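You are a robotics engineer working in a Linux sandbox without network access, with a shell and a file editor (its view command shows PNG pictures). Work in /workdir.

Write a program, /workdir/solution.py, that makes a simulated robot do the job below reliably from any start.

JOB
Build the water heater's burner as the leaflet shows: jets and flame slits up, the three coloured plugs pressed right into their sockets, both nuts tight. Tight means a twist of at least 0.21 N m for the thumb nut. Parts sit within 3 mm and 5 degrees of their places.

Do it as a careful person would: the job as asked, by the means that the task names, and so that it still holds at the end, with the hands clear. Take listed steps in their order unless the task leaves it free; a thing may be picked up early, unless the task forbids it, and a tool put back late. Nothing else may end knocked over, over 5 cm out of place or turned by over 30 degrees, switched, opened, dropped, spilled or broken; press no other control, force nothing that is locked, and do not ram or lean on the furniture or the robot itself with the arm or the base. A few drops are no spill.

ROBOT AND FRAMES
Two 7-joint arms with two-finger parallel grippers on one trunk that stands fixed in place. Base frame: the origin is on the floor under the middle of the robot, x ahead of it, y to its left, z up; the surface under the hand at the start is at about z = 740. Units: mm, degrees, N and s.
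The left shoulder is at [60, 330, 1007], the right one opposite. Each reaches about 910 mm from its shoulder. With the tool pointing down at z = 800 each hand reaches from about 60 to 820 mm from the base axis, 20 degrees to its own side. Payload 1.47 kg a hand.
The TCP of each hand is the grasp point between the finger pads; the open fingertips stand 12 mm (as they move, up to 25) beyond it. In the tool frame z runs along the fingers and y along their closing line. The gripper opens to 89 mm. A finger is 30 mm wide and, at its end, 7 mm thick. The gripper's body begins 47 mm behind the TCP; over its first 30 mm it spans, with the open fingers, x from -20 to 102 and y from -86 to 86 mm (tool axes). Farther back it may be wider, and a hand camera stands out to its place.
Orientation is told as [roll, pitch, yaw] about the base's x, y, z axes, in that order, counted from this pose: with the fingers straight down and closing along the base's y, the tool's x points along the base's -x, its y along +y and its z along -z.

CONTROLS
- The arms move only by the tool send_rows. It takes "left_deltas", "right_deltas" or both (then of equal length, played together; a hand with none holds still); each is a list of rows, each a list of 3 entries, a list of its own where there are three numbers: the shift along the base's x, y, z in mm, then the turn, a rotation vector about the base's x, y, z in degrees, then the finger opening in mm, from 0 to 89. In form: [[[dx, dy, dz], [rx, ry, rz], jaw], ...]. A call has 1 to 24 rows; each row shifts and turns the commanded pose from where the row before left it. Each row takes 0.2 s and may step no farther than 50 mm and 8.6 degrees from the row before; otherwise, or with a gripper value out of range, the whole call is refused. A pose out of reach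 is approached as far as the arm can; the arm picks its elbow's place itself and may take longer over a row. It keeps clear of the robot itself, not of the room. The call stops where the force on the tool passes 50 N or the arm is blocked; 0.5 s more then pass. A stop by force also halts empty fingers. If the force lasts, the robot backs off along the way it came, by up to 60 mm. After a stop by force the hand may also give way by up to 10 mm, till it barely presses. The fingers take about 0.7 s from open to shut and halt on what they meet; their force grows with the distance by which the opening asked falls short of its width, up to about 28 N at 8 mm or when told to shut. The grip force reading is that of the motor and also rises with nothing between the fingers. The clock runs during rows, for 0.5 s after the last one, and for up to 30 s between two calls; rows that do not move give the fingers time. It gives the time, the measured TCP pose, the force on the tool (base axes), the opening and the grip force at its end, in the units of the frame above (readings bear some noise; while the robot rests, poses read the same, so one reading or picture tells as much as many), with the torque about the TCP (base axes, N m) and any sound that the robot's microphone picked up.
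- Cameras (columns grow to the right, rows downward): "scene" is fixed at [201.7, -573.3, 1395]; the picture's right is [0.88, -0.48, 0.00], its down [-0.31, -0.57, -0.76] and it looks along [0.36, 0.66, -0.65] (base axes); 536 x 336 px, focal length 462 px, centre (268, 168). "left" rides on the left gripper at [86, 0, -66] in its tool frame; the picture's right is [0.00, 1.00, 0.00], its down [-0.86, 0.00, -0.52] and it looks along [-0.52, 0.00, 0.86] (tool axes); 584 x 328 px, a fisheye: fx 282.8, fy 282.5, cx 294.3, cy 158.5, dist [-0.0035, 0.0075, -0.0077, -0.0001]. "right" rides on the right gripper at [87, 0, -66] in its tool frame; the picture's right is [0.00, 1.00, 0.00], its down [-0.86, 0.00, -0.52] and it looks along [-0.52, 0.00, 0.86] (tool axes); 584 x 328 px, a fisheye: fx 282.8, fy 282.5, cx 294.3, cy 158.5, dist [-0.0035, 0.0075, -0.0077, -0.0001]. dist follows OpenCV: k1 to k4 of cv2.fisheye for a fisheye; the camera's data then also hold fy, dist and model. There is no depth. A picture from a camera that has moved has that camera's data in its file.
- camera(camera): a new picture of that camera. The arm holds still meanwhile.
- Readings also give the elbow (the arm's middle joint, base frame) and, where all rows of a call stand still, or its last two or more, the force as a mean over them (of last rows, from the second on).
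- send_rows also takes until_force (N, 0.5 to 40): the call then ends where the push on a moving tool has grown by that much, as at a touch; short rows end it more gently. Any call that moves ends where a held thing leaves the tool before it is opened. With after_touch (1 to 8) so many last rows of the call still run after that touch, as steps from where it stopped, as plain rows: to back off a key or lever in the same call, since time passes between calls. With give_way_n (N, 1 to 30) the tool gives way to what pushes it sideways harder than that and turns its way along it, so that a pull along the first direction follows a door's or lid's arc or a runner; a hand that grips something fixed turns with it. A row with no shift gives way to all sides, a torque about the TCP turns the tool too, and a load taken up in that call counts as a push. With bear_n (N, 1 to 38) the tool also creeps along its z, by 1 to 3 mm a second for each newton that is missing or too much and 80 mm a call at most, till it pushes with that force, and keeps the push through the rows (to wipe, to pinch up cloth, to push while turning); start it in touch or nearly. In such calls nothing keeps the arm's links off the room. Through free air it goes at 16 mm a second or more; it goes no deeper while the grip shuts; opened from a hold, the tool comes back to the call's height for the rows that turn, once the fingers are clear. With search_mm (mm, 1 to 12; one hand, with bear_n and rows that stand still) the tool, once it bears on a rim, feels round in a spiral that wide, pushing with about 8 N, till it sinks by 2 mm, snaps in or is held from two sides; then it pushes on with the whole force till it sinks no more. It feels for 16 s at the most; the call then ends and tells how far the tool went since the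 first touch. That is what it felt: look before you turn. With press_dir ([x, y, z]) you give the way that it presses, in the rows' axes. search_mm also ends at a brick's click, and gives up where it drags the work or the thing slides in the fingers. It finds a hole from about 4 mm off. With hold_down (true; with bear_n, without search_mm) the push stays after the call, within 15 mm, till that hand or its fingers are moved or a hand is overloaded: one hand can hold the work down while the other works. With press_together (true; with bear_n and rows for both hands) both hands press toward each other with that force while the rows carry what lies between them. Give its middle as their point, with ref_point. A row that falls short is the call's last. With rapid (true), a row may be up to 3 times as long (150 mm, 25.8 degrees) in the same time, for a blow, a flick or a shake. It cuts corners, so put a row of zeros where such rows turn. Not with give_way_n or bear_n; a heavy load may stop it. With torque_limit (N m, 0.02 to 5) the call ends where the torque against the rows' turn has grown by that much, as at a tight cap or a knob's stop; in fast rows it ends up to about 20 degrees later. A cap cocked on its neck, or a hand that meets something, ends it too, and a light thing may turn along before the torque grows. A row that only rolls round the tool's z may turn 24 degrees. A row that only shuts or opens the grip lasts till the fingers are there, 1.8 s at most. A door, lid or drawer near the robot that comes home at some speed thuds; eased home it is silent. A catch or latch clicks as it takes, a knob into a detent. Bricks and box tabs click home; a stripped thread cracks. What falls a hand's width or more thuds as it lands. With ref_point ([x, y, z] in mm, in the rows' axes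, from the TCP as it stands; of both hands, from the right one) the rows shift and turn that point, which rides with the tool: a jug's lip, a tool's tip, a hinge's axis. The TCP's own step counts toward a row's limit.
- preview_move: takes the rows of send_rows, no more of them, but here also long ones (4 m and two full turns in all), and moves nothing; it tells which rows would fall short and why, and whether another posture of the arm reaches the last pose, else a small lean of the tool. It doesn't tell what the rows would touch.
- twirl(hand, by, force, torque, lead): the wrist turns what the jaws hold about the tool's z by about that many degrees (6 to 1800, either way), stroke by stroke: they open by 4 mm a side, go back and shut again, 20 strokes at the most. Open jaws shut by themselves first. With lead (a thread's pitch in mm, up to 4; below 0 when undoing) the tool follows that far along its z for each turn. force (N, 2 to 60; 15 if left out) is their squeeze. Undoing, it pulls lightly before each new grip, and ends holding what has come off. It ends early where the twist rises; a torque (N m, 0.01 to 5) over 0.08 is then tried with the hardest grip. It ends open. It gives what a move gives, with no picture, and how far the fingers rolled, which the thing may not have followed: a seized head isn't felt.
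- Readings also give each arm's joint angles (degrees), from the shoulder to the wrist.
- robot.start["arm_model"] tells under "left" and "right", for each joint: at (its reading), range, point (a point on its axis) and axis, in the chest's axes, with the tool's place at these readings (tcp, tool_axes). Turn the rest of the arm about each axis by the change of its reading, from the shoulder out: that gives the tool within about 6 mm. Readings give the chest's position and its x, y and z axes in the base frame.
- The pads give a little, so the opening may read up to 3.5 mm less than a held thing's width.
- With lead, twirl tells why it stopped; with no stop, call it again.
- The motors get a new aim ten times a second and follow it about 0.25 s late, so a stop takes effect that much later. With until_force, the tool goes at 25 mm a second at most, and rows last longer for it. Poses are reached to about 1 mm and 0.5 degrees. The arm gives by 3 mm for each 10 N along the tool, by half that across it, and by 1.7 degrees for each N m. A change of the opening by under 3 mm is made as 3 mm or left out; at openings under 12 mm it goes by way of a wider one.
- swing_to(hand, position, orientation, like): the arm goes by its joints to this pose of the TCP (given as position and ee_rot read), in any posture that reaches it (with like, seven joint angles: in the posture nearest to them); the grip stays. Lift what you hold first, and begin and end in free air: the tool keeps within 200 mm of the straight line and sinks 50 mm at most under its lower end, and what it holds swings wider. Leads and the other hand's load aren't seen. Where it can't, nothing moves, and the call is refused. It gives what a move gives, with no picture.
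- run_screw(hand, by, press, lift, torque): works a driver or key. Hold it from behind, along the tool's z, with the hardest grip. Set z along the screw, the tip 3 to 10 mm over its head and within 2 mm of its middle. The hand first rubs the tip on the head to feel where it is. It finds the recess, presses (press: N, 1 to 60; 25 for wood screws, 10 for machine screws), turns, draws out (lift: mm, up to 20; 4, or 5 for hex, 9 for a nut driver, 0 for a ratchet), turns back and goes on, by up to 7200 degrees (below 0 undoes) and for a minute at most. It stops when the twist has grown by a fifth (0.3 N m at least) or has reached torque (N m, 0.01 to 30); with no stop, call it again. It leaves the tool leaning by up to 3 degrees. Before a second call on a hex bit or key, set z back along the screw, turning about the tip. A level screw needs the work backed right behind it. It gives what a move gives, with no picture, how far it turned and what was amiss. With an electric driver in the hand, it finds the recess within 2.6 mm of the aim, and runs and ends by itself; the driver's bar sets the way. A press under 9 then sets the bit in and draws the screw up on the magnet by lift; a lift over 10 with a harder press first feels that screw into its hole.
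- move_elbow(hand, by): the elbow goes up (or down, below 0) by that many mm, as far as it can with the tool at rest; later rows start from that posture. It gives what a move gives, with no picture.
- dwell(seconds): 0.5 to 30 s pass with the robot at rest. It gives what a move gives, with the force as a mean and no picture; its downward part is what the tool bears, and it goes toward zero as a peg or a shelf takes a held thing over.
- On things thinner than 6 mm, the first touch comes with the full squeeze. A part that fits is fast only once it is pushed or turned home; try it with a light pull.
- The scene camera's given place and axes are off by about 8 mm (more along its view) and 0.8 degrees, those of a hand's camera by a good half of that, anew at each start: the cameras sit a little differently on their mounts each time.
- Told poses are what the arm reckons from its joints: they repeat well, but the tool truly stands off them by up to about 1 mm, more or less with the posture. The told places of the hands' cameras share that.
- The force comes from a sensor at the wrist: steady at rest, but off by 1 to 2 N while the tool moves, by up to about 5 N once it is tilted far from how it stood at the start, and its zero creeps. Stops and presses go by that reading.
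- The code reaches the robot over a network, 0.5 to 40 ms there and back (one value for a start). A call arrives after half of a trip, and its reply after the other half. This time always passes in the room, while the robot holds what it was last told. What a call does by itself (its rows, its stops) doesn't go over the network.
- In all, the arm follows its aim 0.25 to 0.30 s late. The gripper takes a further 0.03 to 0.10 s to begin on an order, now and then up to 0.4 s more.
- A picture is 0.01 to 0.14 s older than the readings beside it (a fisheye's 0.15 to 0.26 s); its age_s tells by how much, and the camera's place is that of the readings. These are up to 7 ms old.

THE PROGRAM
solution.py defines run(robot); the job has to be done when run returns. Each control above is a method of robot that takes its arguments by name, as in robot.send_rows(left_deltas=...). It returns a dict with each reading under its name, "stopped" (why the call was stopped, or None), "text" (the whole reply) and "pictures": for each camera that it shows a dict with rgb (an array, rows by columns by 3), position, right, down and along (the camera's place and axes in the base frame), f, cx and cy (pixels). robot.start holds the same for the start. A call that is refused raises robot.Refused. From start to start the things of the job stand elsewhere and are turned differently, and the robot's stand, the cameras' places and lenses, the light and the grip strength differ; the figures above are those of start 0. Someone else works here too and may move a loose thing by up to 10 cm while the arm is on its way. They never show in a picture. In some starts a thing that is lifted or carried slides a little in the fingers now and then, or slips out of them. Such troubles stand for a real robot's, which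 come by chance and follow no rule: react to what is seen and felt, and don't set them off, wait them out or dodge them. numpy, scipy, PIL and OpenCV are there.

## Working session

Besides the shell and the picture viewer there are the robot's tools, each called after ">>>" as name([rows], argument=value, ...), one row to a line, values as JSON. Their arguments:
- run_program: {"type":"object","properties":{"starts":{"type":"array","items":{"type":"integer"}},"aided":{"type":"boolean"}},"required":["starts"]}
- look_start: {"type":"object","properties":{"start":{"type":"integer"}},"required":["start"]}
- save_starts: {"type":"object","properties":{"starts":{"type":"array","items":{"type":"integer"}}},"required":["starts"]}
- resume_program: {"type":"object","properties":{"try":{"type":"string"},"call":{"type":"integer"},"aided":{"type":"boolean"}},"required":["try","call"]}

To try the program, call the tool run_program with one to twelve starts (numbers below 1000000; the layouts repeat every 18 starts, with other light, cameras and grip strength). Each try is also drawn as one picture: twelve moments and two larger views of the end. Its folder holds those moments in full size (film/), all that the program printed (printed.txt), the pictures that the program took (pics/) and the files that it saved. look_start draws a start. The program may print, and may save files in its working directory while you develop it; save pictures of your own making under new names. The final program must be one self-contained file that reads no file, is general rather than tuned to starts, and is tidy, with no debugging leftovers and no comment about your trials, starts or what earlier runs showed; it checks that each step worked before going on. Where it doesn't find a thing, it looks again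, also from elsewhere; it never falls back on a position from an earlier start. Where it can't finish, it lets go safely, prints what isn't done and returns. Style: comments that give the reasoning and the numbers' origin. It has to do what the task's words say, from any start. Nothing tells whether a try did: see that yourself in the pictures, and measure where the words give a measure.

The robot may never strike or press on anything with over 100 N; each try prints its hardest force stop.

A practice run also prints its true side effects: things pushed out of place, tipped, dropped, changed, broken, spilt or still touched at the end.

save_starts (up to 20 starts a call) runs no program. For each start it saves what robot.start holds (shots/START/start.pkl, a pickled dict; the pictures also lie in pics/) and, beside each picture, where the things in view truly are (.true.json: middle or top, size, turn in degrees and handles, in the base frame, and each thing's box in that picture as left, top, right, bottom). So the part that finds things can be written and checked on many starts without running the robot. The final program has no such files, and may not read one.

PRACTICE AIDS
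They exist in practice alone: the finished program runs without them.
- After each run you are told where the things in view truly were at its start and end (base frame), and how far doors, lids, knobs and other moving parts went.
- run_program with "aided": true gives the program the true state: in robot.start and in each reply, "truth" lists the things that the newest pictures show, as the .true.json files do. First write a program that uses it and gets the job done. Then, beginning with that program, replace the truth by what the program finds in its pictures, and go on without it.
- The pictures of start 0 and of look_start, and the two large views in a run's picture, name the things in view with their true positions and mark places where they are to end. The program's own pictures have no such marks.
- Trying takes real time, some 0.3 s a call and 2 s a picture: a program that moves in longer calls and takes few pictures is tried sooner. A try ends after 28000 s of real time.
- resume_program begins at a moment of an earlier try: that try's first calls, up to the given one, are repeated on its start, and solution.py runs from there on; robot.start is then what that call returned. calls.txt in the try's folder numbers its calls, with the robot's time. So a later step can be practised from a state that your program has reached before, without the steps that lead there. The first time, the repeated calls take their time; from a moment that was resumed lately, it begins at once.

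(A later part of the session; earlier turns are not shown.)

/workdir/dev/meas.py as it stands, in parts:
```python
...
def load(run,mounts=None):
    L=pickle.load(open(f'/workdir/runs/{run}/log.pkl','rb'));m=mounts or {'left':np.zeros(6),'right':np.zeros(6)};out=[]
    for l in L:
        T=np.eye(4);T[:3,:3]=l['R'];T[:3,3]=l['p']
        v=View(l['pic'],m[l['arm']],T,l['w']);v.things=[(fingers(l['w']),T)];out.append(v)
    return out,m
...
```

```bash
cd /workdir && cat dev/kin.py dev/lib1.py dev/meas.py
```

```text
import numpy as np
from scipy.spatial.transform import Rotation as Rot
def rot(axis,deg):
    a=np.radians(np.asarray(deg,float));c,s=np.cos(a),np.sin(a)
    i,j=((1,2),(2,0),(0,1))[axis]
    R=np.zeros(a.shape+(3,3));R[...,axis,axis]=1
    R[...,i,i]=R[...,j,j]=c;R[...,j,i]=s;R[...,i,j]=-s
    return R
UP=np.array([52.5,0,293.]);FORE=np.array([-77.5,0,342.5]);HAND=np.array([-76,0,247.])
LIM=np.array([[-175,175],[-116,118],[-175,175],[-3,181],[-175,175],[-95,178],[-175,175.]])
def fk(q,side):
    s=-side
    q=np.array(q)*[s,1,s,1,s,1,s]
    S=np.array([60,330*side,1007.])
    R3=rot(2,q[0])@rot(1,q[1])@rot(2,q[2]);E=S+R3@UP
    R4=R3@rot(1,q[3]);W=E+R4@FORE
    R6=R4@rot(2,q[4])@rot(1,q[5]);P=W+R6@HAND
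    return P,R6@rot(2,q[6]+180),E,W
def ik_all(p,R,side):
    S=np.array([60,330*side,1007.])
    q7=np.arange(-174,175,2.)
    R6=R@rot(2,-q7-180);W=p-R6@HAND
    u=np.einsum('nji,nj->ni',R6,W-S);L=np.linalg.norm(u,axis=1)
    a,b=np.linalg.norm(UP),np.linalg.norm(FORE)
    c=(L*L-a*a-b*b)/(2*a*b)
    q4=np.degrees(np.arccos(np.clip(c,-1,1))+np.arctan2(UP[0],UP[2])-np.arctan2(FORE[0],FORE[2]))
    m=rot(1,-q4)@UP+FORE
    s5=-u[:,1]/m[:,0];ok=(abs(c)<1)&(abs(s5)<1)
    out=[]
    for sg in (1,-1):
        q5=np.degrees(np.arctan2(s5,sg*np.sqrt(np.clip(1-s5*s5,0,1))))
        q6=np.degrees(np.arctan2(m[:,0]*np.cos(np.radians(q5)),m[:,2])-np.arctan2(u[:,0],u[:,2]));q6=(q6+140)%360-140
        R3=R6@rot(1,-q6)@rot(2,-q5)@rot(1,-q4);E=S+R3@UP
        for t in (1,-1):
            q2=t*np.degrees(np.arccos(np.clip(R3[:,2,2],-1,1)))
            q1=np.degrees(np.arctan2(t*R3[:,1,2],t*R3[:,0,2]));q3=np.degrees(np.arctan2(t*R3[:,2,1],-t*R3[:,2,0]))
            q=np.stack([q1,q2,q3,q4,q5,q6,q7],1)*[-side,1,-side,1,-side,1,-side]
            out.append(np.c_[q,E,L][ok])
    o=np.concatenate(out)
    return o[((o[:,:7]>LIM[:,0]+3)&(o[:,:7]<LIM[:,1]-3)).all(1)]
def ik(p,R,side):
    o=ik_all(np.array(p,float),R,side)
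    if not len(o): return None
    c=-o[:,9]/100+(o[:,2]/60)**2+(o[:,4]/90)**2+np.maximum(abs(o[:,6])-160,0)/10
    return o[c.argmin()]
import pickle
R0=np.diag([-1.,1,-1])
def R_of(rpy): return Rot.from_euler('xyz',rpy,degrees=True).as_matrix()@R0
def rpy(R): return Rot.from_matrix(R@R0).as_euler('xyz',degrees=True)
def rv(w): return Rot.from_rotvec(w,degrees=True).as_matrix()
def vr(R): return Rot.from_matrix(R).as_rotvec(degrees=True)
LOG=[]
class Arm:
    def __init__(s,robot,name):
        s.r=robot;s.n=name;s.side=1 if name=='left' else -1;s.take(robot.start);s.jaw=89;s.cp=s.p;s.cR=s.R
    def take(s,rep):
        s.rep=rep
        s.p=np.array(rep[s.n+'_position'],float);s.R=R_of(rep[s.n+'_ee_rot'])
        s.f=np.array(rep[s.n+'_ft_force']);s.q=np.array(rep[s.n+'_joint angles']);s.w=rep[s.n+'_grip_width']
    def split(s,p,R):
        z=R[:,2];ax=np.cross([0,0,-1.],z);n=np.linalg.norm(ax)
        lean=ax/max(n,1e-9)*np.degrees(np.arctan2(n,-z[2]))
        Y=rv(-lean)@R@R0;yaw=np.degrees(np.arctan2(Y[1,0],Y[0,0]))
        W=p-247*z
        az=np.degrees(np.arctan2(W[1]-330*s.side,W[0]-60))
        return lean,az+(yaw-az)%360
    def rows(s,rows,**kw):
        for i in range(0,len(rows),24):
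            rep=s.r.send_rows(**{s.n+'_deltas':rows[i:i+24]},**kw)
            s.take(rep)
            for d,w,_ in rows[i:i+24]: s.cp=s.cp+d;s.cR=rv(w)@s.cR
            if rep['stopped'] or 'out of reach' in rep['text'] or 'bear_n' in kw or 'give_way_n' in kw: s.cp=s.p;s.cR=s.R
            ex=[l for l in rep['text'].split('\n') if not l.startswith(('t:','left_','right_','chest','left joints','right joints'))]
            if rep['stopped'] or ex: print('   !',ex)
            if rep['stopped']: break
        return rep
    def go(s,p,R=None,jaw=None,step=45,**kw):
        if jaw is not None: s.jaw=jaw
        R=s.cR if R is None else R;p=np.array(p,float)
        l0,y0=s.split(s.cp,s.cR);l1,y1=s.split(p,R)
        if np.linalg.norm(vr(R@s.cR.T))<15: y1=y0+(y1-y0+180)%360-180
        n=max(1,int(np.ceil(max(np.linalg.norm(p-s.cp)/step,(np.linalg.norm(l1-l0)+abs(y1-y0))/8))))
        Rs=[rv(l0+(l1-l0)*t)@rot(2,y0+(y1-y0)*t)@R0 for t in np.linspace(0,1,n+1)]
        return s.rows([[list((p-s.cp)/n),list(vr(b@a.T)),s.jaw] for a,b in zip(Rs,Rs[1:])],**kw)
    def by(s,d,w=(0,0,0),n=1,jaw=None,**kw):
        if jaw is not None: s.jaw=jaw
        return s.rows([[list(np.array(d,float)/n),list(np.array(w,float)/n),s.jaw]]*n,**kw)
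    def say(s,tag=''):
        print(tag,s.rep['t'],'dp',(s.p-s.cp).round(1),'p',s.p,'rpy',rpy(s.R).round(1),'f',s.f,'tq',s.rep[s.n+'_ft_torque'],'w',s.w,s.rep[s.n+'_gripper_force'],'q',s.q.round())
    def view(s,c,yaw,pitch):
        R=rot(2,yaw)@rot(1,pitch)@R0;p=np.array(c)-R@np.array([86,0,-66.])
        if ik(p,R,s.side) is None: print('no ik',c,yaw,pitch);return
        s.go(p,R);s.pic()
    def pic(s):
        s.by([0,0,0],n=1);r=s.r.camera(camera=s.n);s.say('pic%d'%len(LOG))
        LOG.append(dict(arm=s.n,p=s.p,R=s.R,w=s.w,pic=r['pictures'][s.n],truth=r.get('truth')))
        pickle.dump(LOG,open('log.pkl','wb'))

    def other(s,rep):
        s.take(rep);s.cp=s.p;s.cR=s.R
        print('   !',[l for l in rep['text'].split('\n') if not l.startswith(('t:','left_','right_','chest','left joints','right joints'))])
import sys,pickle
exec(open('/workdir/src/a_geom.py').read()+open('/workdir/src/c_view.py').read())
def tip(w): return 25.3-55+np.sqrt(55**2-((w-19)/2)**2)
def fingers(w,g=1.5):
    t=tip(w);h=w/2;S=[]
    for s in(-1,1):
        S+=[box((-15-g,15+g),(s*(h-g),s*(h+7+g)),(t-45,t+g)),box((-15-g,15+g),(s*(h+3),s*(h+14+g)),(t-75,t-8+g)),
            np.r_[box((-15,15),(s*h,s*(h+18)),(t-40,)),box((-15,15),(s*h,s*(h+52)),(t-75,))]]
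    return Shape(S,step=30)
def load(run,mounts=None):
    L=pickle.load(open(f'/workdir/runs/{run}/log.pkl','rb'));m=mounts or {'left':np.zeros(6),'right':np.zeros(6)};out=[]
    for l in L:
        T=np.eye(4);T[:3,:3]=l['R'];T[:3,3]=l['p']
        v=View(l['pic'],m[l['arm']],T,l['w']);v.things=[(fingers(l['w']),T)];out.append(v)
    return out,m
def draw(v,items,sc=3,crop=None):
    im=cv2.resize((255*(v.rgb[:,:,::-1]/255.)**.7).astype(np.uint8),None,fx=sc,fy=sc,interpolation=cv2.INTER_CUBIC)
    for sh,T in items:
        e=Edges(v,sh,T,v.things,2)
        for p in e.pixels: cv2.circle(im,tuple(int(round(c)) for c in ((p+.5)*sc-.5)*16),10,(0,255,255),-1,cv2.LINE_AA,4)
    if crop: im=im[crop[1]*sc:crop[3]*sc,crop[0]*sc:crop[2]*sc]
    return im
def fit_params(build,P,views,pose,free=(0,1,5),mount=None,widths=(3,2,1.5,1,1,.8,.8),fixed=()):
    names=[k for k in P if k not in fixed]
    for w in widths:
        sh=build(P);Es=[Edges(v,sh,pose,v.things,max(3,int(2.5*w))) for v in views];Es=[e for e in Es if len(e.points)]
        # finite differences by re-building with the same sampling
        Js=[[] for e in Es]
        from scipy.spatial import cKDTree
        for k in names:
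            Q=dict(P);Q[k]+=0.02;s2=build(Q);tr=cKDTree(s2.points)
            for e,J in zip(Es,Js):
                d,i=tr.query(e.points);p2=np.where((d<0.1)[:,None],s2.points[i],e.points)
                J.append(np.sum((e.view.project(apply(pose,p2))-e.pixels)*e.normals,1)/0.02)
        for k in free:
            for e,J in zip(Es,Js): J.append(e.moved(pose@nudge(np.eye(6)[k]*.01))/.01)
        if mount is not None:
            for k in range(6):
                mount[k]+=.01
                for e,J in zip(Es,Js): J.append(e.moved(pose)/.01)
                mount[k]-=.01
        J=np.concatenate([np.array(j).T for j in Js]);r,t=map(np.concatenate,zip(*[e.nearest(w) for e in Es]))
        x=np.zeros(J.shape[1])
        for it in range(8):
            W=t/(1+((r-J@x)/(0.5*w))**2);H=J.T@(J*W[:,None])+1.0*np.eye(len(x));x=np.linalg.solve(H,J.T@(W*r))
        for k,d in zip(names,x): P[k]+=d
        d=np.zeros(6);d[list(free)]=x[len(names):len(names)+len(free)];pose=pose@nudge(d)
        if mount is not None: mount+=x[-6:]
    print({k:round(float(v),2) for k,v in P.items()},'pose',pose[:3,3].round(2),round(heading(pose[:3,0]),2),'mount',None if mount is None else mount.round(2),'med res',np.median(abs(r[t>.5])).round(2))
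    return pose
```

View /workdir/start0/pics/000_scene.png

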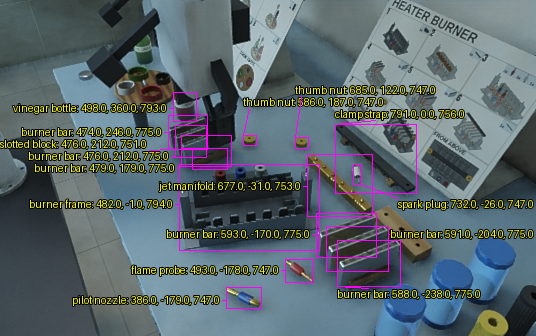

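```bash
cd /workdir && cat solution.py && ls shots/0 shots/0/pics && python3 -c "
import json,glob
d=json.load(open(glob.glob('shots/0/pics/*scene.true.json')[0]))
print(json.dumps(d)[:5000])"
```

```text
import numpy as np
from scipy.spatial.transform import Rotation as Rot
def rot(axis,deg):
    a=np.radians(np.asarray(deg,float));c,s=np.cos(a),np.sin(a)
    i,j=((1,2),(2,0),(0,1))[axis]
    R=np.zeros(a.shape+(3,3));R[...,axis,axis]=1
    R[...,i,i]=R[...,j,j]=c;R[...,j,i]=s;R[...,i,j]=-s
    return R
UP=np.array([52.5,0,293.]);FORE=np.array([-77.5,0,342.5]);HAND=np.array([-76,0,247.])
LIM=np.array([[-175,175],[-116,118],[-175,175],[-3,181],[-175,175],[-95,178],[-175,175.]])
def fk(q,side):
    s=-side
    q=np.array(q)*[s,1,s,1,s,1,s]
    S=np.array([60,330*side,1007.])
    R3=rot(2,q[0])@rot(1,q[1])@rot(2,q[2]);E=S+R3@UP
    R4=R3@rot(1,q[3]);W=E+R4@FORE
    R6=R4@rot(2,q[4])@rot(1,q[5]);P=W+R6@HAND
    return P,R6@rot(2,q[6]+180),E,W
def ik_all(p,R,side):
    S=np.array([60,330*side,1007.])
    q7=np.arange(-174,175,2.)
    R6=R@rot(2,-q7-180);W=p-R6@HAND
    u=np.einsum('nji,nj->ni',R6,W-S);L=np.linalg.norm(u,axis=1)
    a,b=np.linalg.norm(UP),np.linalg.norm(FORE)
    c=(L*L-a*a-b*b)/(2*a*b)
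    q4=np.degrees(np.arccos(np.clip(c,-1,1))+np.arctan2(UP[0],UP[2])-np.arctan2(FORE[0],FORE[2]))
    m=rot(1,-q4)@UP+FORE
    s5=-u[:,1]/m[:,0];ok=(abs(c)<1)&(abs(s5)<1)
    out=[]
    for sg in (1,-1):
        q5=np.degrees(np.arctan2(s5,sg*np.sqrt(np.clip(1-s5*s5,0,1))))
        q6=np.degrees(np.arctan2(m[:,0]*np.cos(np.radians(q5)),m[:,2])-np.arctan2(u[:,0],u[:,2]));q6=(q6+140)%360-140
        R3=R6@rot(1,-q6)@rot(2,-q5)@rot(1,-q4);E=S+R3@UP
        for t in (1,-1):
            q2=t*np.degrees(np.arccos(np.clip(R3[:,2,2],-1,1)))
            q1=np.degrees(np.arctan2(t*R3[:,1,2],t*R3[:,0,2]));q3=np.degrees(np.arctan2(t*R3[:,2,1],-t*R3[:,2,0]))
            q=np.stack([q1,q2,q3,q4,q5,q6,q7],1)*[-side,1,-side,1,-side,1,-side]
            out.append(np.c_[q,E,L][ok])
    o=np.concatenate(out)
    return o[((o[:,:7]>LIM[:,0]+3)&(o[:,:7]<LIM[:,1]-3)).all(1)]
def ik(p,R,side):
    o=ik_all(np.array(p,float),R,side)
    if not len(o): return None
    c=-o[:,9]/100+(o[:,2]/60)**2+(o[:,4]/90)**2+np.maximum(abs(o[:,6])-160,0)/10
    return o[c.argmin()]
import pickle
R0=np.diag([-1.,1,-1])
def R_of(rpy): return Rot.from_euler('xyz',rpy,degrees=True).as_matrix()@R0
def rpy(R): return Rot.from_matrix(R@R0).as_euler('xyz',degrees=True)
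def rv(w): return Rot.from_rotvec(w,degrees=True).as_matrix()
def vr(R): return Rot.from_matrix(R).as_rotvec(degrees=True)
LOG=[]
class Arm:
    def __init__(s,robot,name):
        s.r=robot;s.n=name;s.side=1 if name=='left' else -1;s.take(robot.start);s.jaw=89;s.cp=s.p;s.cR=s.R
    def take(s,rep):
        s.rep=rep
        s.p=np.array(rep[s.n+'_position'],float);s.R=R_of(rep[s.n+'_ee_rot'])
        s.f=np.array(rep[s.n+'_ft_force']);s.q=np.array(rep[s.n+'_joint angles']);s.w=rep[s.n+'_grip_width']
    def split(s,p,R):
        z=R[:,2];ax=np.cross([0,0,-1.],z);n=np.linalg.norm(ax)
        lean=ax/max(n,1e-9)*np.degrees(np.arctan2(n,-z[2]))
        Y=rv(-lean)@R@R0;yaw=np.degrees(np.arctan2(Y[1,0],Y[0,0]))
        W=p-247*z
        az=np.degrees(np.arctan2(W[1]-330*s.side,W[0]-60))
        return lean,az+(yaw-az)%360
    def rows(s,rows,**kw):
        for i in range(0,len(rows),24):
            rep=s.r.send_rows(**{s.n+'_deltas':rows[i:i+24]},**kw)
            s.take(rep)
            for d,w,_ in rows[i:i+24]: s.cp=s.cp+d;s.cR=rv(w)@s.cR
            if rep['stopped'] or 'out of reach' in rep['text'] or 'bear_n' in kw or 'give_way_n' in kw: s.cp=s.p;s.cR=s.R
            ex=[l for l in rep['text'].split('\n') if not l.startswith(('t:','left_','right_','chest','left joints','right joints'))]
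            if rep['stopped'] or ex: print('   !',ex)
            if rep['stopped']: break
        return rep
    def go(s,p,R=None,jaw=None,step=45,**kw):
        if jaw is not None: s.jaw=jaw
        R=s.cR if R is None else R;p=np.array(p,float)
        l0,y0=s.split(s.cp,s.cR);l1,y1=s.split(p,R)
        if np.linalg.norm(vr(R@s.cR.T))<15: y1=y0+(y1-y0+180)%360-180
        n=max(1,int(np.ceil(max(np.linalg.norm(p-s.cp)/step,(np.linalg.norm(l1-l0)+abs(y1-y0))/8))))
        Rs=[rv(l0+(l1-l0)*t)@rot(2,y0+(y1-y0)*t)@R0 for t in np.linspace(0,1,n+1)]
        return s.rows([[list((p-s.cp)/n),list(vr(b@a.T)),s.jaw] for a,b in zip(Rs,Rs[1:])],**kw)
    def by(s,d,w=(0,0,0),n=1,jaw=None,**kw):
        if jaw is not None: s.jaw=jaw
        return s.rows([[list(np.array(d,float)/n),list(np.array(w,float)/n),s.jaw]]*n,**kw)
    def say(s,tag=''):
        print(tag,s.rep['t'],'dp',(s.p-s.cp).round(1),'p',s.p,'rpy',rpy(s.R).round(1),'f',s.f,'tq',s.rep[s.n+'_ft_torque'],'w',s.w,s.rep[s.n+'_gripper_force'],'q',s.q.round())
    def view(s,c,yaw,pitch):
        R=rot(2,yaw)@rot(1,pitch)@R0;p=np.array(c)-R@np.array([86,0,-66.])
        if ik(p,R,s.side) is None: print('no ik',c,yaw,pitch);return
        s.go(p,R);s.pic()
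    def pic(s):
        s.by([0,0,0],n=1);r=s.r.camera(camera=s.n);s.say('pic%d'%len(LOG))
        LOG.append(dict(arm=s.n,p=s.p,R=s.R,w=s.w,pic=r['pictures'][s.n],truth=r.get('truth')))
        pickle.dump(LOG,open('log.pkl','wb'))

    def other(s,rep):
        s.take(rep);s.cp=s.p;s.cR=s.R
        print('   !',[l for l in rep['text'].split('\n') if not l.startswith(('t:','left_','right_','chest','left joints','right joints'))])
def T(y,p=0): return rot(2,y)@rot(1,p)@R0
def run(robot):
    L=Arm(robot,'left');A=Arm(robot,'right')
    L.go([450,130,930],T(90));A.go([450,-130,1040],T(-270,-59))
    for y,w in ((90,89),(180,89),(180,20),(270,20),(90,20)):
        L.go([450,130,930],T(y),jaw=w);L.by([0,0,0],n=3);L.say('L');A.pic();LOG[-1]['other']=(L.p,L.R,L.w)
    L.go([450,30,930],T(90),jaw=20);A.go([450,-130,960],T(-270,-59))
    for y,w in ((90,20),(90,89),(180,20)):
        L.go([450,30 if y==90 else 90,930],T(y),jaw=w);L.by([0,0,0],n=3);L.say('L');A.pic();LOG[-1]['other']=(L.p,L.R,L.w)
    L.go([400,330,1000],T(90))
    A.go([500,-130,1000],T(0,-10))
    for c in ([660,-230,930],[650,-150,900],[650,-170,980]):
        A.view(c,5,-25)
shots/0:
pics
start.pkl

shots/0/pics:
000_left.json
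000_left.png
000_left.true.json
000_right.json
000_right.png
000_right.true.json
000_scene.json
000_scene.png
000_scene.true.json
{"time_s": 0.0, "things": [{"name": "burner frame", "centre": [482.0, -1.0, 794.0], "size": [250.0, 152.0, 107.0], "yaw": 163.0, "tilt": 0, "foot_top_z": [740.0, 847.0], "box": [179, 164, 319, 250]}, {"name": "jet manifold", "centre": [677.0, -31.0, 753.0], "size": [190.0, 18.0, 26.0], "yaw": -87.0, "tilt": 0, "foot_top_z": [740.0, 766.0], "box": [307, 154, 372, 216]}, {"name": "burner bar", "centre": [474.0, 246.0, 775.0], "size": [12.0, 110.0, 55.0], "yaw": -86.0, "tilt": 0, "foot_top_z": [748.0, 803.0], "box": [168, 115, 207, 149]}, {"name": "burner bar", "centre": [476.0, 212.0, 775.0], "size": [12.0, 110.0, 55.0], "yaw": -86.0, "tilt": 0, "foot_top_z": [748.0, 803.0], "box": [175, 125, 206, 157]}, {"name": "burner bar", "centre": [479.0, 179.0, 775.0], "size": [12.0, 110.0, 55.0], "yaw": -86.0, "tilt": 0, "foot_top_z": [748.0, 803.0], "box": [181, 135, 231, 166]}, {"name": "burner bar", "centre": [593.0, -170.0, 775.0], "size": [12.0, 110.0, 55.0], "yaw": -94.0, "tilt": 0, "foot_top_z": [748.0, 803.0], "box": [316, 213, 376, 257]}, {"name": "burner bar", "centre": [591.0, -204.0, 775.0], "size": [12.0, 110.0, 55.0], "yaw": -94.0, "tilt": 0, "foot_top_z": [748.0, 803.0], "box": [326, 226, 388, 271]}, {"name": "burner bar", "centre": [588.0, -238.0, 775.0], "size": [12.0, 110.0, 55.0], "yaw": -94.0, "tilt": 0, "foot_top_z": [748.0, 803.0], "box": [337, 240, 400, 286]}, {"name": "clamp strap", "centre": [791.0, 0.0, 756.0], "size": [250.0, 22.0, 9.0], "yaw": -90.0, "tilt": 0, "foot_top_z": [752.0, 761.0], "box": [335, 124, 416, 193]}, {"name": "thumb nut", "centre": [586.0, 187.0, 747.0], "size": [28.0, 28.0, 14.0], "yaw": -3.0, "tilt": 0, "foot_top_z":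 [740.0, 754.0], "box": [243, 135, 256, 145]}, {"name": "thumb nut", "centre": [685.0, 122.0, 747.0], "size": [28.0, 28.0, 14.0], "yaw": -138.0, "tilt": 0, "foot_top_z": [740.0, 754.0], "box": [295, 137, 308, 148]}, {"name": "pilot nozzle", "centre": [386.0, -179.0, 747.0], "size": [15.0, 15.0, 60.0], "yaw": 122.0, "tilt": 90, "foot_top_z": [740.0, 755.0], "box": [226, 287, 261, 308]}, {"name": "spark plug", "centre": [732.0, -26.0, 747.0], "size": [15.0, 15.0, 60.0], "yaw": 60.0, "tilt": 90, "foot_top_z": [740.0, 755.0], "box": [353, 164, 361, 184]}, {"name": "flame probe", "centre": [493.0, -178.0, 747.0], "size": [15.0, 15.0, 60.0], "yaw": -73.0, "tilt": 90, "foot_top_z": [740.0, 755.0], "box": [285, 259, 313, 282]}, {"name": "slotted block", "centre": [476.0, 212.0, 751.0], "size": [96.0, 80.0, 22.0], "yaw": -86.0, "tilt": 0, "foot_top_z": [740.0, 762.0], "box": [192, 148, 227, 169]}, {"name": "vinegar bottle", "centre": [498.0, 360.0, 793.0], "size": [48.0, 48.0, 106.0], "yaw": -90.0, "tilt": 0, "foot_top_z": [740.0, 846.0], "box": [173, 92, 196, 121]}]}
```

```bash
cd /workdir && cat runs/006_start12/printed.txt | cut -c1-330 | head -120
```

```text
L 14.1 dp [ 0.4 -0.3  0. ] p [ 450.4  129.7 1050. ] rpy [ 0.1 -0.1 89.9] f [ 0.4 -0.1  0. ] tq [0.01, 0.05, 0.0] w 88.8 0.1 q [ 74. -11. -43. 112.  -8.  77. -56.]
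pic0 14.9 dp [ 0.5 -0.7  0.8] p [ 450.5 -130.7 1020.8] rpy [  0.2 -45.1  90.2] f [-0.7  0.1  0.3] tq [-0.03, -0.07, -0.07] w 88.8 0.1 q [  6. -14.   0. 132.  50.  66.  73.]
L 19.1 dp [ 0.3 -0.2 -0.2] p [ 450.3  129.8 1049.8] rpy [ 1.0e-01 -1.0e-01  1.8e+02] f [ 0.2 -0.2 -0.1] tq [0.04, 0.03, 0.01] w 88.8 0.2 q [ 62. -10. -32. 112.  -5.  76.  31.]
pic1 19.9 dp [ 0.5 -0.7  0.8] p [ 450.5 -130.7 1020.8] rpy [  0.2 -45.1  90.2] f [-0.5  0.1  0.1] tq [-0.03, -0.05, -0.05] w 88.8 0.1 q [  6. -14.   0. 132.  50.  66.  73.]
L 22.5 dp [ 0.3 -0.2 -0.2] p [ 450.3  129.8 1049.8] rpy [ 1.0e-01 -1.0e-01  1.8e+02] f [ 0.2 -0.4 -0.1] tq [0.05, 0.03, 0.0] w 19.6 0.0 q [ 62. -10. -32. 112.  -5.  76.  31.]
pic2 23.3 dp [ 0.6 -0.7  0.8] p [ 450.6 -130.7 1020.8] rpy [  0.2 -45.1  90.2] f [-0.8  0.2  0. ] tq [-0.03, -0.07, -0.07] w 88.8 0.1 q [  6. -14.   0. 132.  50.  66.  73.]
L 27.5 dp [-0.1  0.2  0.1] p [ 449.9  130.2 1050.1] rpy [  0.3  -0.1 -90. ] f [ 0.2 -0.2 -0.1] tq [0.03, 0.02, 0.01] w 19.6 0.1 q [ 55.  -9. -26. 112.  -4.  76. 121.]
pic3 28.3 dp [ 0.5 -0.6  0.8] p [ 450.5 -130.6 1020.8] rpy [  0.2 -45.1  90.2] f [-0.5  0.1  0.3] tq [-0.04, -0.05, -0.05] w 88.8 0.0 q [  6. -14.   0. 132.  50.  66.  73.]
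L 34.7 dp [ 0.4 -0.1 -0.3] p [ 450.4  129.9 1049.7] rpy [ 0.1 -0.2 90.1] f [ 0.  -0.3 -0.4] tq [0.05, 0.0, 0.0] w 19.6 0.1 q [ 72. -10. -41. 112.  -7.  77. -57.]
pic4 35.5 dp [ 0.5 -0.6  0.8] p [ 450.5 -130.6 1020.8] rpy [  0.2 -45.1  90.2] f [-0.7  0.2  0. ] tq [-0.02, -0.07, -0.07] w 88.8 0.1 q [  6. -14.   0. 132.  50.  66.  73.]
pic5 48.8 dp [0.6 0.4 0.1] p [682.6  69.4 823.4] rpy [ 0.   0.1 91. ] f [ 0.1  0.  -0.2] tq [0.0, 0.01, 0.0] w 33.6 0.0 q [ 43.  56. -36.  66.  32.  68. -81.]
down 51.4 dp [-0.1  0.1 -0.8] p [681.9  69.1 772.5] rpy [ 0.1  0.1 91. ] f [ 0.   0.  -0.5] tq [-0.01, 0.0, 0.01] w 33.6 0.1 q [ 43.  59. -34.  67.  33.  63. -82.]
shut 52.8 dp [ 0.  -0.1 -0.4] p [682.   68.9 772.9] rpy [ 0.   0.1 91. ] f [ 0.4 -0.3 -0.1] tq [0.06, -0.03, -0.04] w 18.0 27.5 q [ 43.  59. -34.  67.  33.  63. -82.]
pic6 57.1 dp [ 0.7 -0.5 -1.1] p [682.7  68.5 928.9] rpy [ 0.1  0.1 91. ] f [ 0.2 -0.1 -1.8] tq [0.04, 0.02, 0.0] w 18.0 28.1 q [ 41.  51. -36.  55.  28.  82. -78.]
pic7 61.0 dp [ 0.4  0.1 -0.9] p [574.4  65.1 803.4] rpy [ 0.  -0.2 89.9] f [-0.3  0.  -1.5] tq [0.02, -0.05, 0.0] w 18.0 27.5 q [ 59.  39. -38. 100.  29.  52. -81.]
   ! ["stopped in row 11 (left hand): the force on the tool changed by as much as was asked; the commanded pose now lies on the row's line, as far along as the tool got"]
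placed [-0.1  0.4  0.7] 63.9 dp [0. 0. 0.] p [573.9  65.4 777. ] rpy [ 0.2  0.  89.9] f [-1.1  0.5  0. ] tq [0.0, -0.02, -0.02] w 18.0 27.6 q [ 59.  42. -37. 100.  32.  49. -83.]
pic8 67.1 dp [ 0.1 -0.4  0.4] p [574.1  64.6 816.7] rpy [ 0.1  0.  89.9] f [ 0.1 -0.1 -0.3] tq [0.01, 0.01, 0.0] w 25.6 0.1 q [ 60.  38. -39.  99.  29.  53. -81.]
pic9 76.5 dp [ 2.2 -1.4  1.1] p [393.6 -36.1 820.3] rpy [ -0.3  50.  -46.1] f [-0.7  0.3 -0.4] tq [0.0, -0.03, -0.05] w 34.8 0.1 q [  32.   25.  -12.  119.   52.   74. -146.]
   ! ["stopped in row 5 (right hand): the force on the tool changed by as much as was asked; the commanded pose now lies on the row's line, as far along as the tool got"]
down 78.8 dp [0. 0. 0.] p [392.8 -35.6 786.4] rpy [ -0.4  49.9 -46.2] f [-0.9  0.4 -0.3] tq [-0.02, -0.05, -0.05] w 34.8 0.1 q [  31.   29.  -11.  118.   54.   71. -149.]
shut 80.2 dp [ 0.  -0.1  0.2] p [392.8 -35.7 786.6] rpy [ -0.3  49.9 -46.2] f [-0.7  0.3 -0.5] tq [0.01, -0.02, -0.03] w 0.0 22.6 q [  31.   29.  -11.  118.   54.   71. -149.]
pic10 83.2 dp [ 0.1 -0.5  0.4] p [391.5 -35.2 930.4] rpy [ -0.3  49.9 -46.2] f [-0.5  0.8 -0.7] tq [-0.01, 0.02, 0.02] w 0.0 23.0 q [  30.   12.  -11.  117.   46.   82. -135.]
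pic11 89.4 dp [ 0.6 -0.4  0.6] p [473.4  49.6 845.7] rpy [  0.1 -39.8  -0.2] f [ 0.2 -0.3  0.8] tq [0.03, 0.09, 0.03] w 0.0 22.5 q [ 54.  18.  -6. 124. -71.  28. -70.]
placed [ 0.6  0.1 -2.7] 92.2 dp [0.6 0.1 1.3] p [473.4  50.1 814.4] rpy [  0.1 -39.8  -0.2] f [0.  0.  1.3] tq [0.0, 0.08, 0.0] w 0.0 23.0 q [ 55.  22.  -7. 123. -76.  27. -64.]
   ! ['the right tool went since the first touch: [0.1, -1.4, -1.9]']
pressed [ 0.5 -1.2 -4.8] 109.4 dp [0. 0. 0.] p [473.3  48.8 812.3] rpy [  0.9 -40.2  -0.7] f [-0.4  3.7  8.8] tq [0.13, -0.06, 0.09] w 0.0 22.2 q [ 54.  22.  -8. 123. -78.  26. -61.]
pic12 110.2 dp [-0.1  0.   0. ] p [473.2  48.8 812.3] rpy [  0.9 -40.2  -0.7] f [-0.3  3.6  9. ] tq [0.13, -0.01, 0.09] w 0.0 22.7 q [ 54.  22.  -8. 123. -78.  26. -61.]
pic13 114.2 dp [ 0.7 -4.4 -6.2] p [444.   44.4 846.1] rpy [  0.1 -39.8  -0.1] f [0.4 0.  0.3] tq [-0.01, 0.07, 0.01] w 30.0 0.0 q [ 55.  14.  -5. 128. -72.  30. -67.]
pic14 119.8 dp [ 0.4 -5.2 -5.3] p [ 527.4 -121.2  860. ] rpy [-0.5  0.4 -5.5] f [-0.3  0.  -0.1] tq [0.0, -0.04, 0.01] w 26.0 0.1 q [  37.   16.  -14.  116.    5.   50. -154.]
   ! ["stopped in row 5 (right hand): the force on the tool changed by as much as was asked; the commanded pose now lies on the row's line, as far along as the tool got"]
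down 122.4 dp [0. 0. 0.] p [ 527.4 -120.8  820.1] rpy [-0.6  0.4 -5.5] f [-0.3 -0.2  0.8] tq [-0.02, -0.05, 0.01] w 26.0 0.7 q [  39.   20.  -15.  117.    7.   44. -155.]
shut 123.8 dp [0.  0.2 0.3] p [ 527.4 -120.6  820.4] rpy [-0.5  0.4 -5.5] f [0.6 0.6 0.4] tq [0.03, -0.02, -0.02] w 12.4 27.9 q [  39.   20.  -15.  117.    7.   44. -155.]
pic15 126.9 dp [-0.4  0.5 -0.4] p [ 526.6 -115.5  929.6] rpy [-0.6  0.4 -5.5] f [-0.1  0.1 -0.8] tq [-0.02, -0.01, 0.0] w 12.4 28.3 q [  39.   11.  -15.  110.    3.   60. -152.]
pic16 131.7 dp [-0.4  0.4 -0.1] p [573.6   5.4 868.2] rpy [ 0.1  0.  -0.4] f [-0.2  0.  -0.8] tq [-0.01, -0.04, 0.0] w 12.4 28.1 q [  41.   33.  -10.   88.    7.   59. -150.]
   ! ["stopped in row 5 (right hand): the force on the tool changed by as much as was asked; the commanded pose now lies on the row's line, as far along as the tool got"]
placed [ 0.2  0.3 23.6] 133.3 dp [0. 0. 0.] p [574.2   5.3 863.9] rpy [ 0.3  0.1 -0.4] f [-0.6 -0.2  0.7] tq [0.01, -0.09, 0.0] w 12.4 28.1 q [  41.   34.  -10.   88.    7.   59. -151.]
pic17 136.4 dp [ 0.1  0.6 -0.2] p [574.1   5.6 880.1] rpy [-0.2 -0.1 -0.4] f [-0.1  0.2 -0.5] tq [-0.03, -0.01, 0.0] w 20.4 0.0 q [  41.   33.  -10.   87.    6.   61. -150.]
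pic18 141.5 dp [-0.7 -0.3  0. ] p [ 522.3 -150.3  865.3] rpy [-0.3  0.  -5.8] f [ 0.   0.1 -0.1] tq [0.0, 0.0, 0.0] w 26.4 0.1 q [  33.   12.  -12.  120.    3.   48. -155.]
down 144.2 dp [ 0.  -0.7 -0.7] p [ 523.  -150.7  814.6] rpy [-0.3  0.  -5.9] f [-0.3 -0.3  0.2] tq [0.04, -0.06, 0.01] w 26.4 0.1 q [  36.   18.  -15.  122.    6.   41. -158.]
shut 145.5 dp [-0.1 -0.4 -0.6] p [ 522.9 -150.4  814.7] rpy [-0.3  0.  -5.8] f [-0.4  0.4  0.1] tq [-0.01, -0.05, 0.01] w 12.0 27.9 q [  36.   18.  -15.  122.    6.   41. -158.]
pic19 148.6 dp [-0.4 -0.5 -0.3] p [ 522.6 -150.5  929.7] rpy [-0.3  0.  -5.9] f [-0.2  0.1 -0.9] tq [-0.02, -0.03, 0.0] w 12.0 28.2 q [  35.    8.  -15.  114.    2.   58. -154.]
pic20 152.8 dp [ 0.8 -1.6  2.3] p [574.8 -26.6 870.6] rpy [-0.2 -0.2  0.2] f [0.7 0.4 3.1] tq [0.0, 0.11, 0.0] w 12.0 27.4 q [  39.   30.  -10.   93.    6.   58. -153.]
   ! ["stopped in row 3 (right hand): the force on the tool changed by as much as was asked; the commanded pose now lies on the row's line, as far along as the tool got"]
placed [ 0.8 -1.5 30.3] 154.0 dp [0. 0. 0.] p [574.8 -26.5 870.6] rpy [-0.4 -0.1  0.2] f [-0.5 -0.1  1.1] tq [0.02, -0.02, 0.0] w 12.0 27.8 q [  39.   30.  -10.   92.    5.   58. -153.]
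pic21 157.5 dp [-1.4  1.3 -0.5] p [572.6 -23.7 879.8] rpy [-0.4 -0.1  0.2] f [-0.2  0.1  0.1] tq [-0.02, -0.03, 0.0] w 20.0 0.1 q [  39.   30.  -10.   92.    5.   59. -152.]
pic22 172.3 dp [ 2.  -1.1  1.4] p [740.8  77.4 824.8] rpy [  0.1 -15.2 -88.3] f [0.  0.1 0.2] tq [-0.01, 0.0, 0.0] w 35.6 0.1 q [ 33.  67. -44.  47.  56.  76.  90.]
down 175.1 dp [ 1.4 -0.9  0.8] p [740.2  77.6 774.2] rpy [  0.1 -15.2 -88.3] f [0.1 0.2 0.6] tq [-0.01, 0.0, 0.0] w 35.6 0.1 q [ 35.  72. -45.  49.  60.  72.  88.]
shut 176.7 dp [ 1.5 -0.7  1.9] p [740.3  77.8 775.3] rpy [  0.1 -15.2 -88.3] f [0.1 0.1 0.6] tq [-0.01, -0.01, 0.01] w 22.0 27.5 q [ 35.  72. -45.  49.  60.  72.  88.]
pic23 181.0 dp [ 1.4 -0.8  0.4] p [740.2  77.7 930.4] rpy [  0.1 -15.1 -88.3] f [ 0.1  0.3 -1.2] tq [-0.03, 0.0, -0.01] w 22.0 27.7 q [ 26.  66. -44.  28.  54.  90.  99.]
pic24 185.4 dp [ 2.  -0.8  2.6] p [576.   55.7 880.5] rpy [  0.  -15.4 -90. ] f [0.3 0.7 3. ] tq [-0.31, -0.02, 0.02] w 22.0 28.0 q [ 71.  37. -58. 101.  53.  63.  82.]
   ! ["stopped in row 7 (left hand): the force on the tool changed by as much as was asked; the commanded pose now lies on the row's line, as far along as the tool got"]
placed [ 2.3 -0.1 20.3] 187.3 dp [0. 0. 0.] p [576.3  56.4 870.2] rpy [ -0.  -15.6 -90. ] f [-0.2  0.5  1.7] tq [-0.04, -0.01, 0.07] w 22.0 28.0 q [ 70.  38. -57. 102.  54.  62.  81.]
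pic25 191.1 dp [-1.2 -0.8 -1. ] p [572.8  55.7 888.9] rpy [ -0.2 -15.1 -89.9] f [-0.3  0.3  0.3] tq [-0.03, -0.06, 0.01] w 32.4 0.1 q [ 71.  36. -59. 101.  51.  64.  83.]
pic26 201.0 dp [-1.9 -1.  -0.6] p [635.1 263.  817.7] rpy [ 0.   0.5 89.7] f [0.1 0.  0.1] tq [-0.01, 0.01, 0.0] w 44.4 0.1 q [  36.   36.  -34.  100.   25.   52. -100.]
   ! ["stopped in row 6 (left hand): the force on the tool changed by as much as was asked; the commanded pose now lies on the row's line, as far along as the tool got"]
down 204.0 dp [0. 0. 0.] p [636.1 263.1 772.2] rpy [ 0.1  0.5 89.7] f [ 0.4 -0.1 -0.1] tq [0.02, 0.05, 0.0] w 44.4 0.1 q [  33.   40.  -31.  100.   28.   47. -101.]
shut 205.6 dp [-0.8 -0.3  0.4] p [635.3 262.8 772.6] rpy [ 0.   0.5 89.7] f [0.2 0.2 0.1] tq [0.02, 0.03, 0.0] w 27.6 28.2 q [  33.   40.  -31.  100.   28.   47. -101.]
pic27 208.7 dp [-0.7  0.6  0.3] p [636.3 264.6 930.3] rpy [ 0.   0.5 89.7] f [ 0.1  0.1 -0.3] tq [-0.01, 0.01, 0.01] w 27.6 28.0 q [ 37.  27. -38.  93.  19.  66. -96.]
pic28 212.2 dp [-0.7 -0.1  0.2] p [573.3 162.9 893.5] rpy [-0.1  0.2 90.1] f [ 0.3  0.3 -0.4] tq [-0.05, 0.04, 0.0] w 27.6 27.8 q [ 50.  21. -36. 107.  15.  57. -82.]
   ! ["stopped in row 8 (left hand): the force on the tool changed by as much as was asked; the commanded pose now lies on the row's line, as far along as the tool got"]
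placed [-0.6  0.3 14.3] 214.4 dp [0. 0. 0.] p [573.4 163.3 879.6] rpy [-0.1  0.2 90.2] f [ 0.4 -0.1  0.4] tq [0.03, 0.07, 0.0] w 27.6 27.4 q [ 50.  22. -35. 108.  16.  55. -83.]
   ! ['the left tool went since the first touch: [0.7, -3.1, -7.4]']
nut [ 0.1 -3.   7. ] 231.7 dp [0. 0. 0.] p [574.1 160.  872.3] rpy [ 0.   0.4 90.8] f [-3.5 -6.2  9.9] tq [-0.12, 0.2, -0.02] w 26.0 28.4 q [ 47.  22. -32. 108.  15.  54. -81.]
pic29 232.4 dp [0. 0. 0.] p [574.1 160.  872.3] rpy [ 0.   0.4 90.8] f [-3.4 -6.2  9.7] tq [-0.12, 0.17, -0.01] w 26.0 27.9 q [ 47.  22. -32. 108.  15.  54. -81.]
   ! ['fingers rolled: 980.0', 'strokes: 6']
twirl [ 0.  -2.   4.9] 292.7 dp [0. 0. 0.] p [574.  161.  870.2] rpy [ 0.  -0.4  9.5] f [ 0.  -0.3  0.4] tq [0.04, -0.01, 0.0] w 39.2 0.0 q [  -1.   20.   21.  109.  -10.   52. -146.]
   ! ['fingers rolled: 376.0', 'strokes: 6', 'stopped: the twist at the wrist rose to the torque asked for']
twirl [-0.5 -1.7  4.5] 348.9 dp [0. 0. 0.] p [573.5 161.3 869.8] rpy [ -0.3   0.2 132.7] f [ 0.6 -0.3  0.1] tq [0.04, 0.07, 0.0] w 39.2 0.1 q [ 11.  19.   8. 109.  -4.  52. -26.]
   ! ['fingers rolled: 1.0', 'strokes: 2', 'stopped: the twist at the wrist rose to the torque asked for']
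twirl [-0.3 -2.   4.5] 360.8 dp [0. 0. 0.] p [573.7 161.  869.8] rpy [ -0.2   0.2 125. ] f [ 0.2 -0.1  0.5] tq [0.02, 0.02, 0.0] w 39.2 0.1 q [ 10.  19.  10. 109.  -4.  52. -34.]
pic30 362.7 dp [-0.6 -0.3 -0.3] p [573.1 160.7 909.5] rpy [ -0.3   0.2 124.9] f [ 0.  -0.9 -9.1] tq [0.07, -0.03, 0.0] w 26.0 27.7 q [  9.  16.  10. 106.  -3.  57. -34.]
```

```bash
cd /workdir && export OPENBLAS_NUM_THREADS=1 && cat dev/logm.py dev/mont.py && python3 dev/logm.py runs/005_start12/log.pkl 3 1 6 7 10 12 14 18 23 25 27 28 29 31
```

```text
import sys,pickle,cv2,numpy as np
L=pickle.load(open(sys.argv[1],'rb'));cols=int(sys.argv[2]);sc=float(sys.argv[3]);ids=[int(i) for i in sys.argv[4:]]
ims=[]
for i in ids:
    im=L[i]['pic']['rgb'][:,:,::-1];im=(255*(im/255.)**0.75).astype(np.uint8)
    im=cv2.resize(im,None,fx=sc,fy=sc,interpolation=cv2.INTER_CUBIC);cv2.putText(im,str(i),(5,20),0,0.7,(0,255,255),2);ims.append(im)
while len(ims)%cols: ims.append(ims[0]*0)
cv2.imwrite('/tmp/b.png',np.vstack([np.hstack(ims[i:i+cols]) for i in range(0,len(ims),cols)]))
import sys
from PIL import Image, ImageDraw
out=sys.argv[1];cols=int(sys.argv[2]);sc=float(sys.argv[3]);fs=sys.argv[4:]
ims=[Image.open(f).convert('RGB') for f in fs]
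w=int(max(i.size[0] for i in ims)*sc);h=int(max(i.size[1] for i in ims)*sc)
M=Image.new('RGB',(w*cols,h*((len(ims)+cols-1)//cols)))
for k,i in enumerate(ims):
    j=i.resize((int(i.size[0]*sc),int(i.size[1]*sc)),Image.LANCZOS)
    ImageDraw.Draw(j).text((3,3),'/'.join(fs[k].split('/')[-3:]).replace('pics/',''),fill=(255,255,0))
    M.paste(j,((k%cols)*w,(k//cols)*h))
M.save(out)
```

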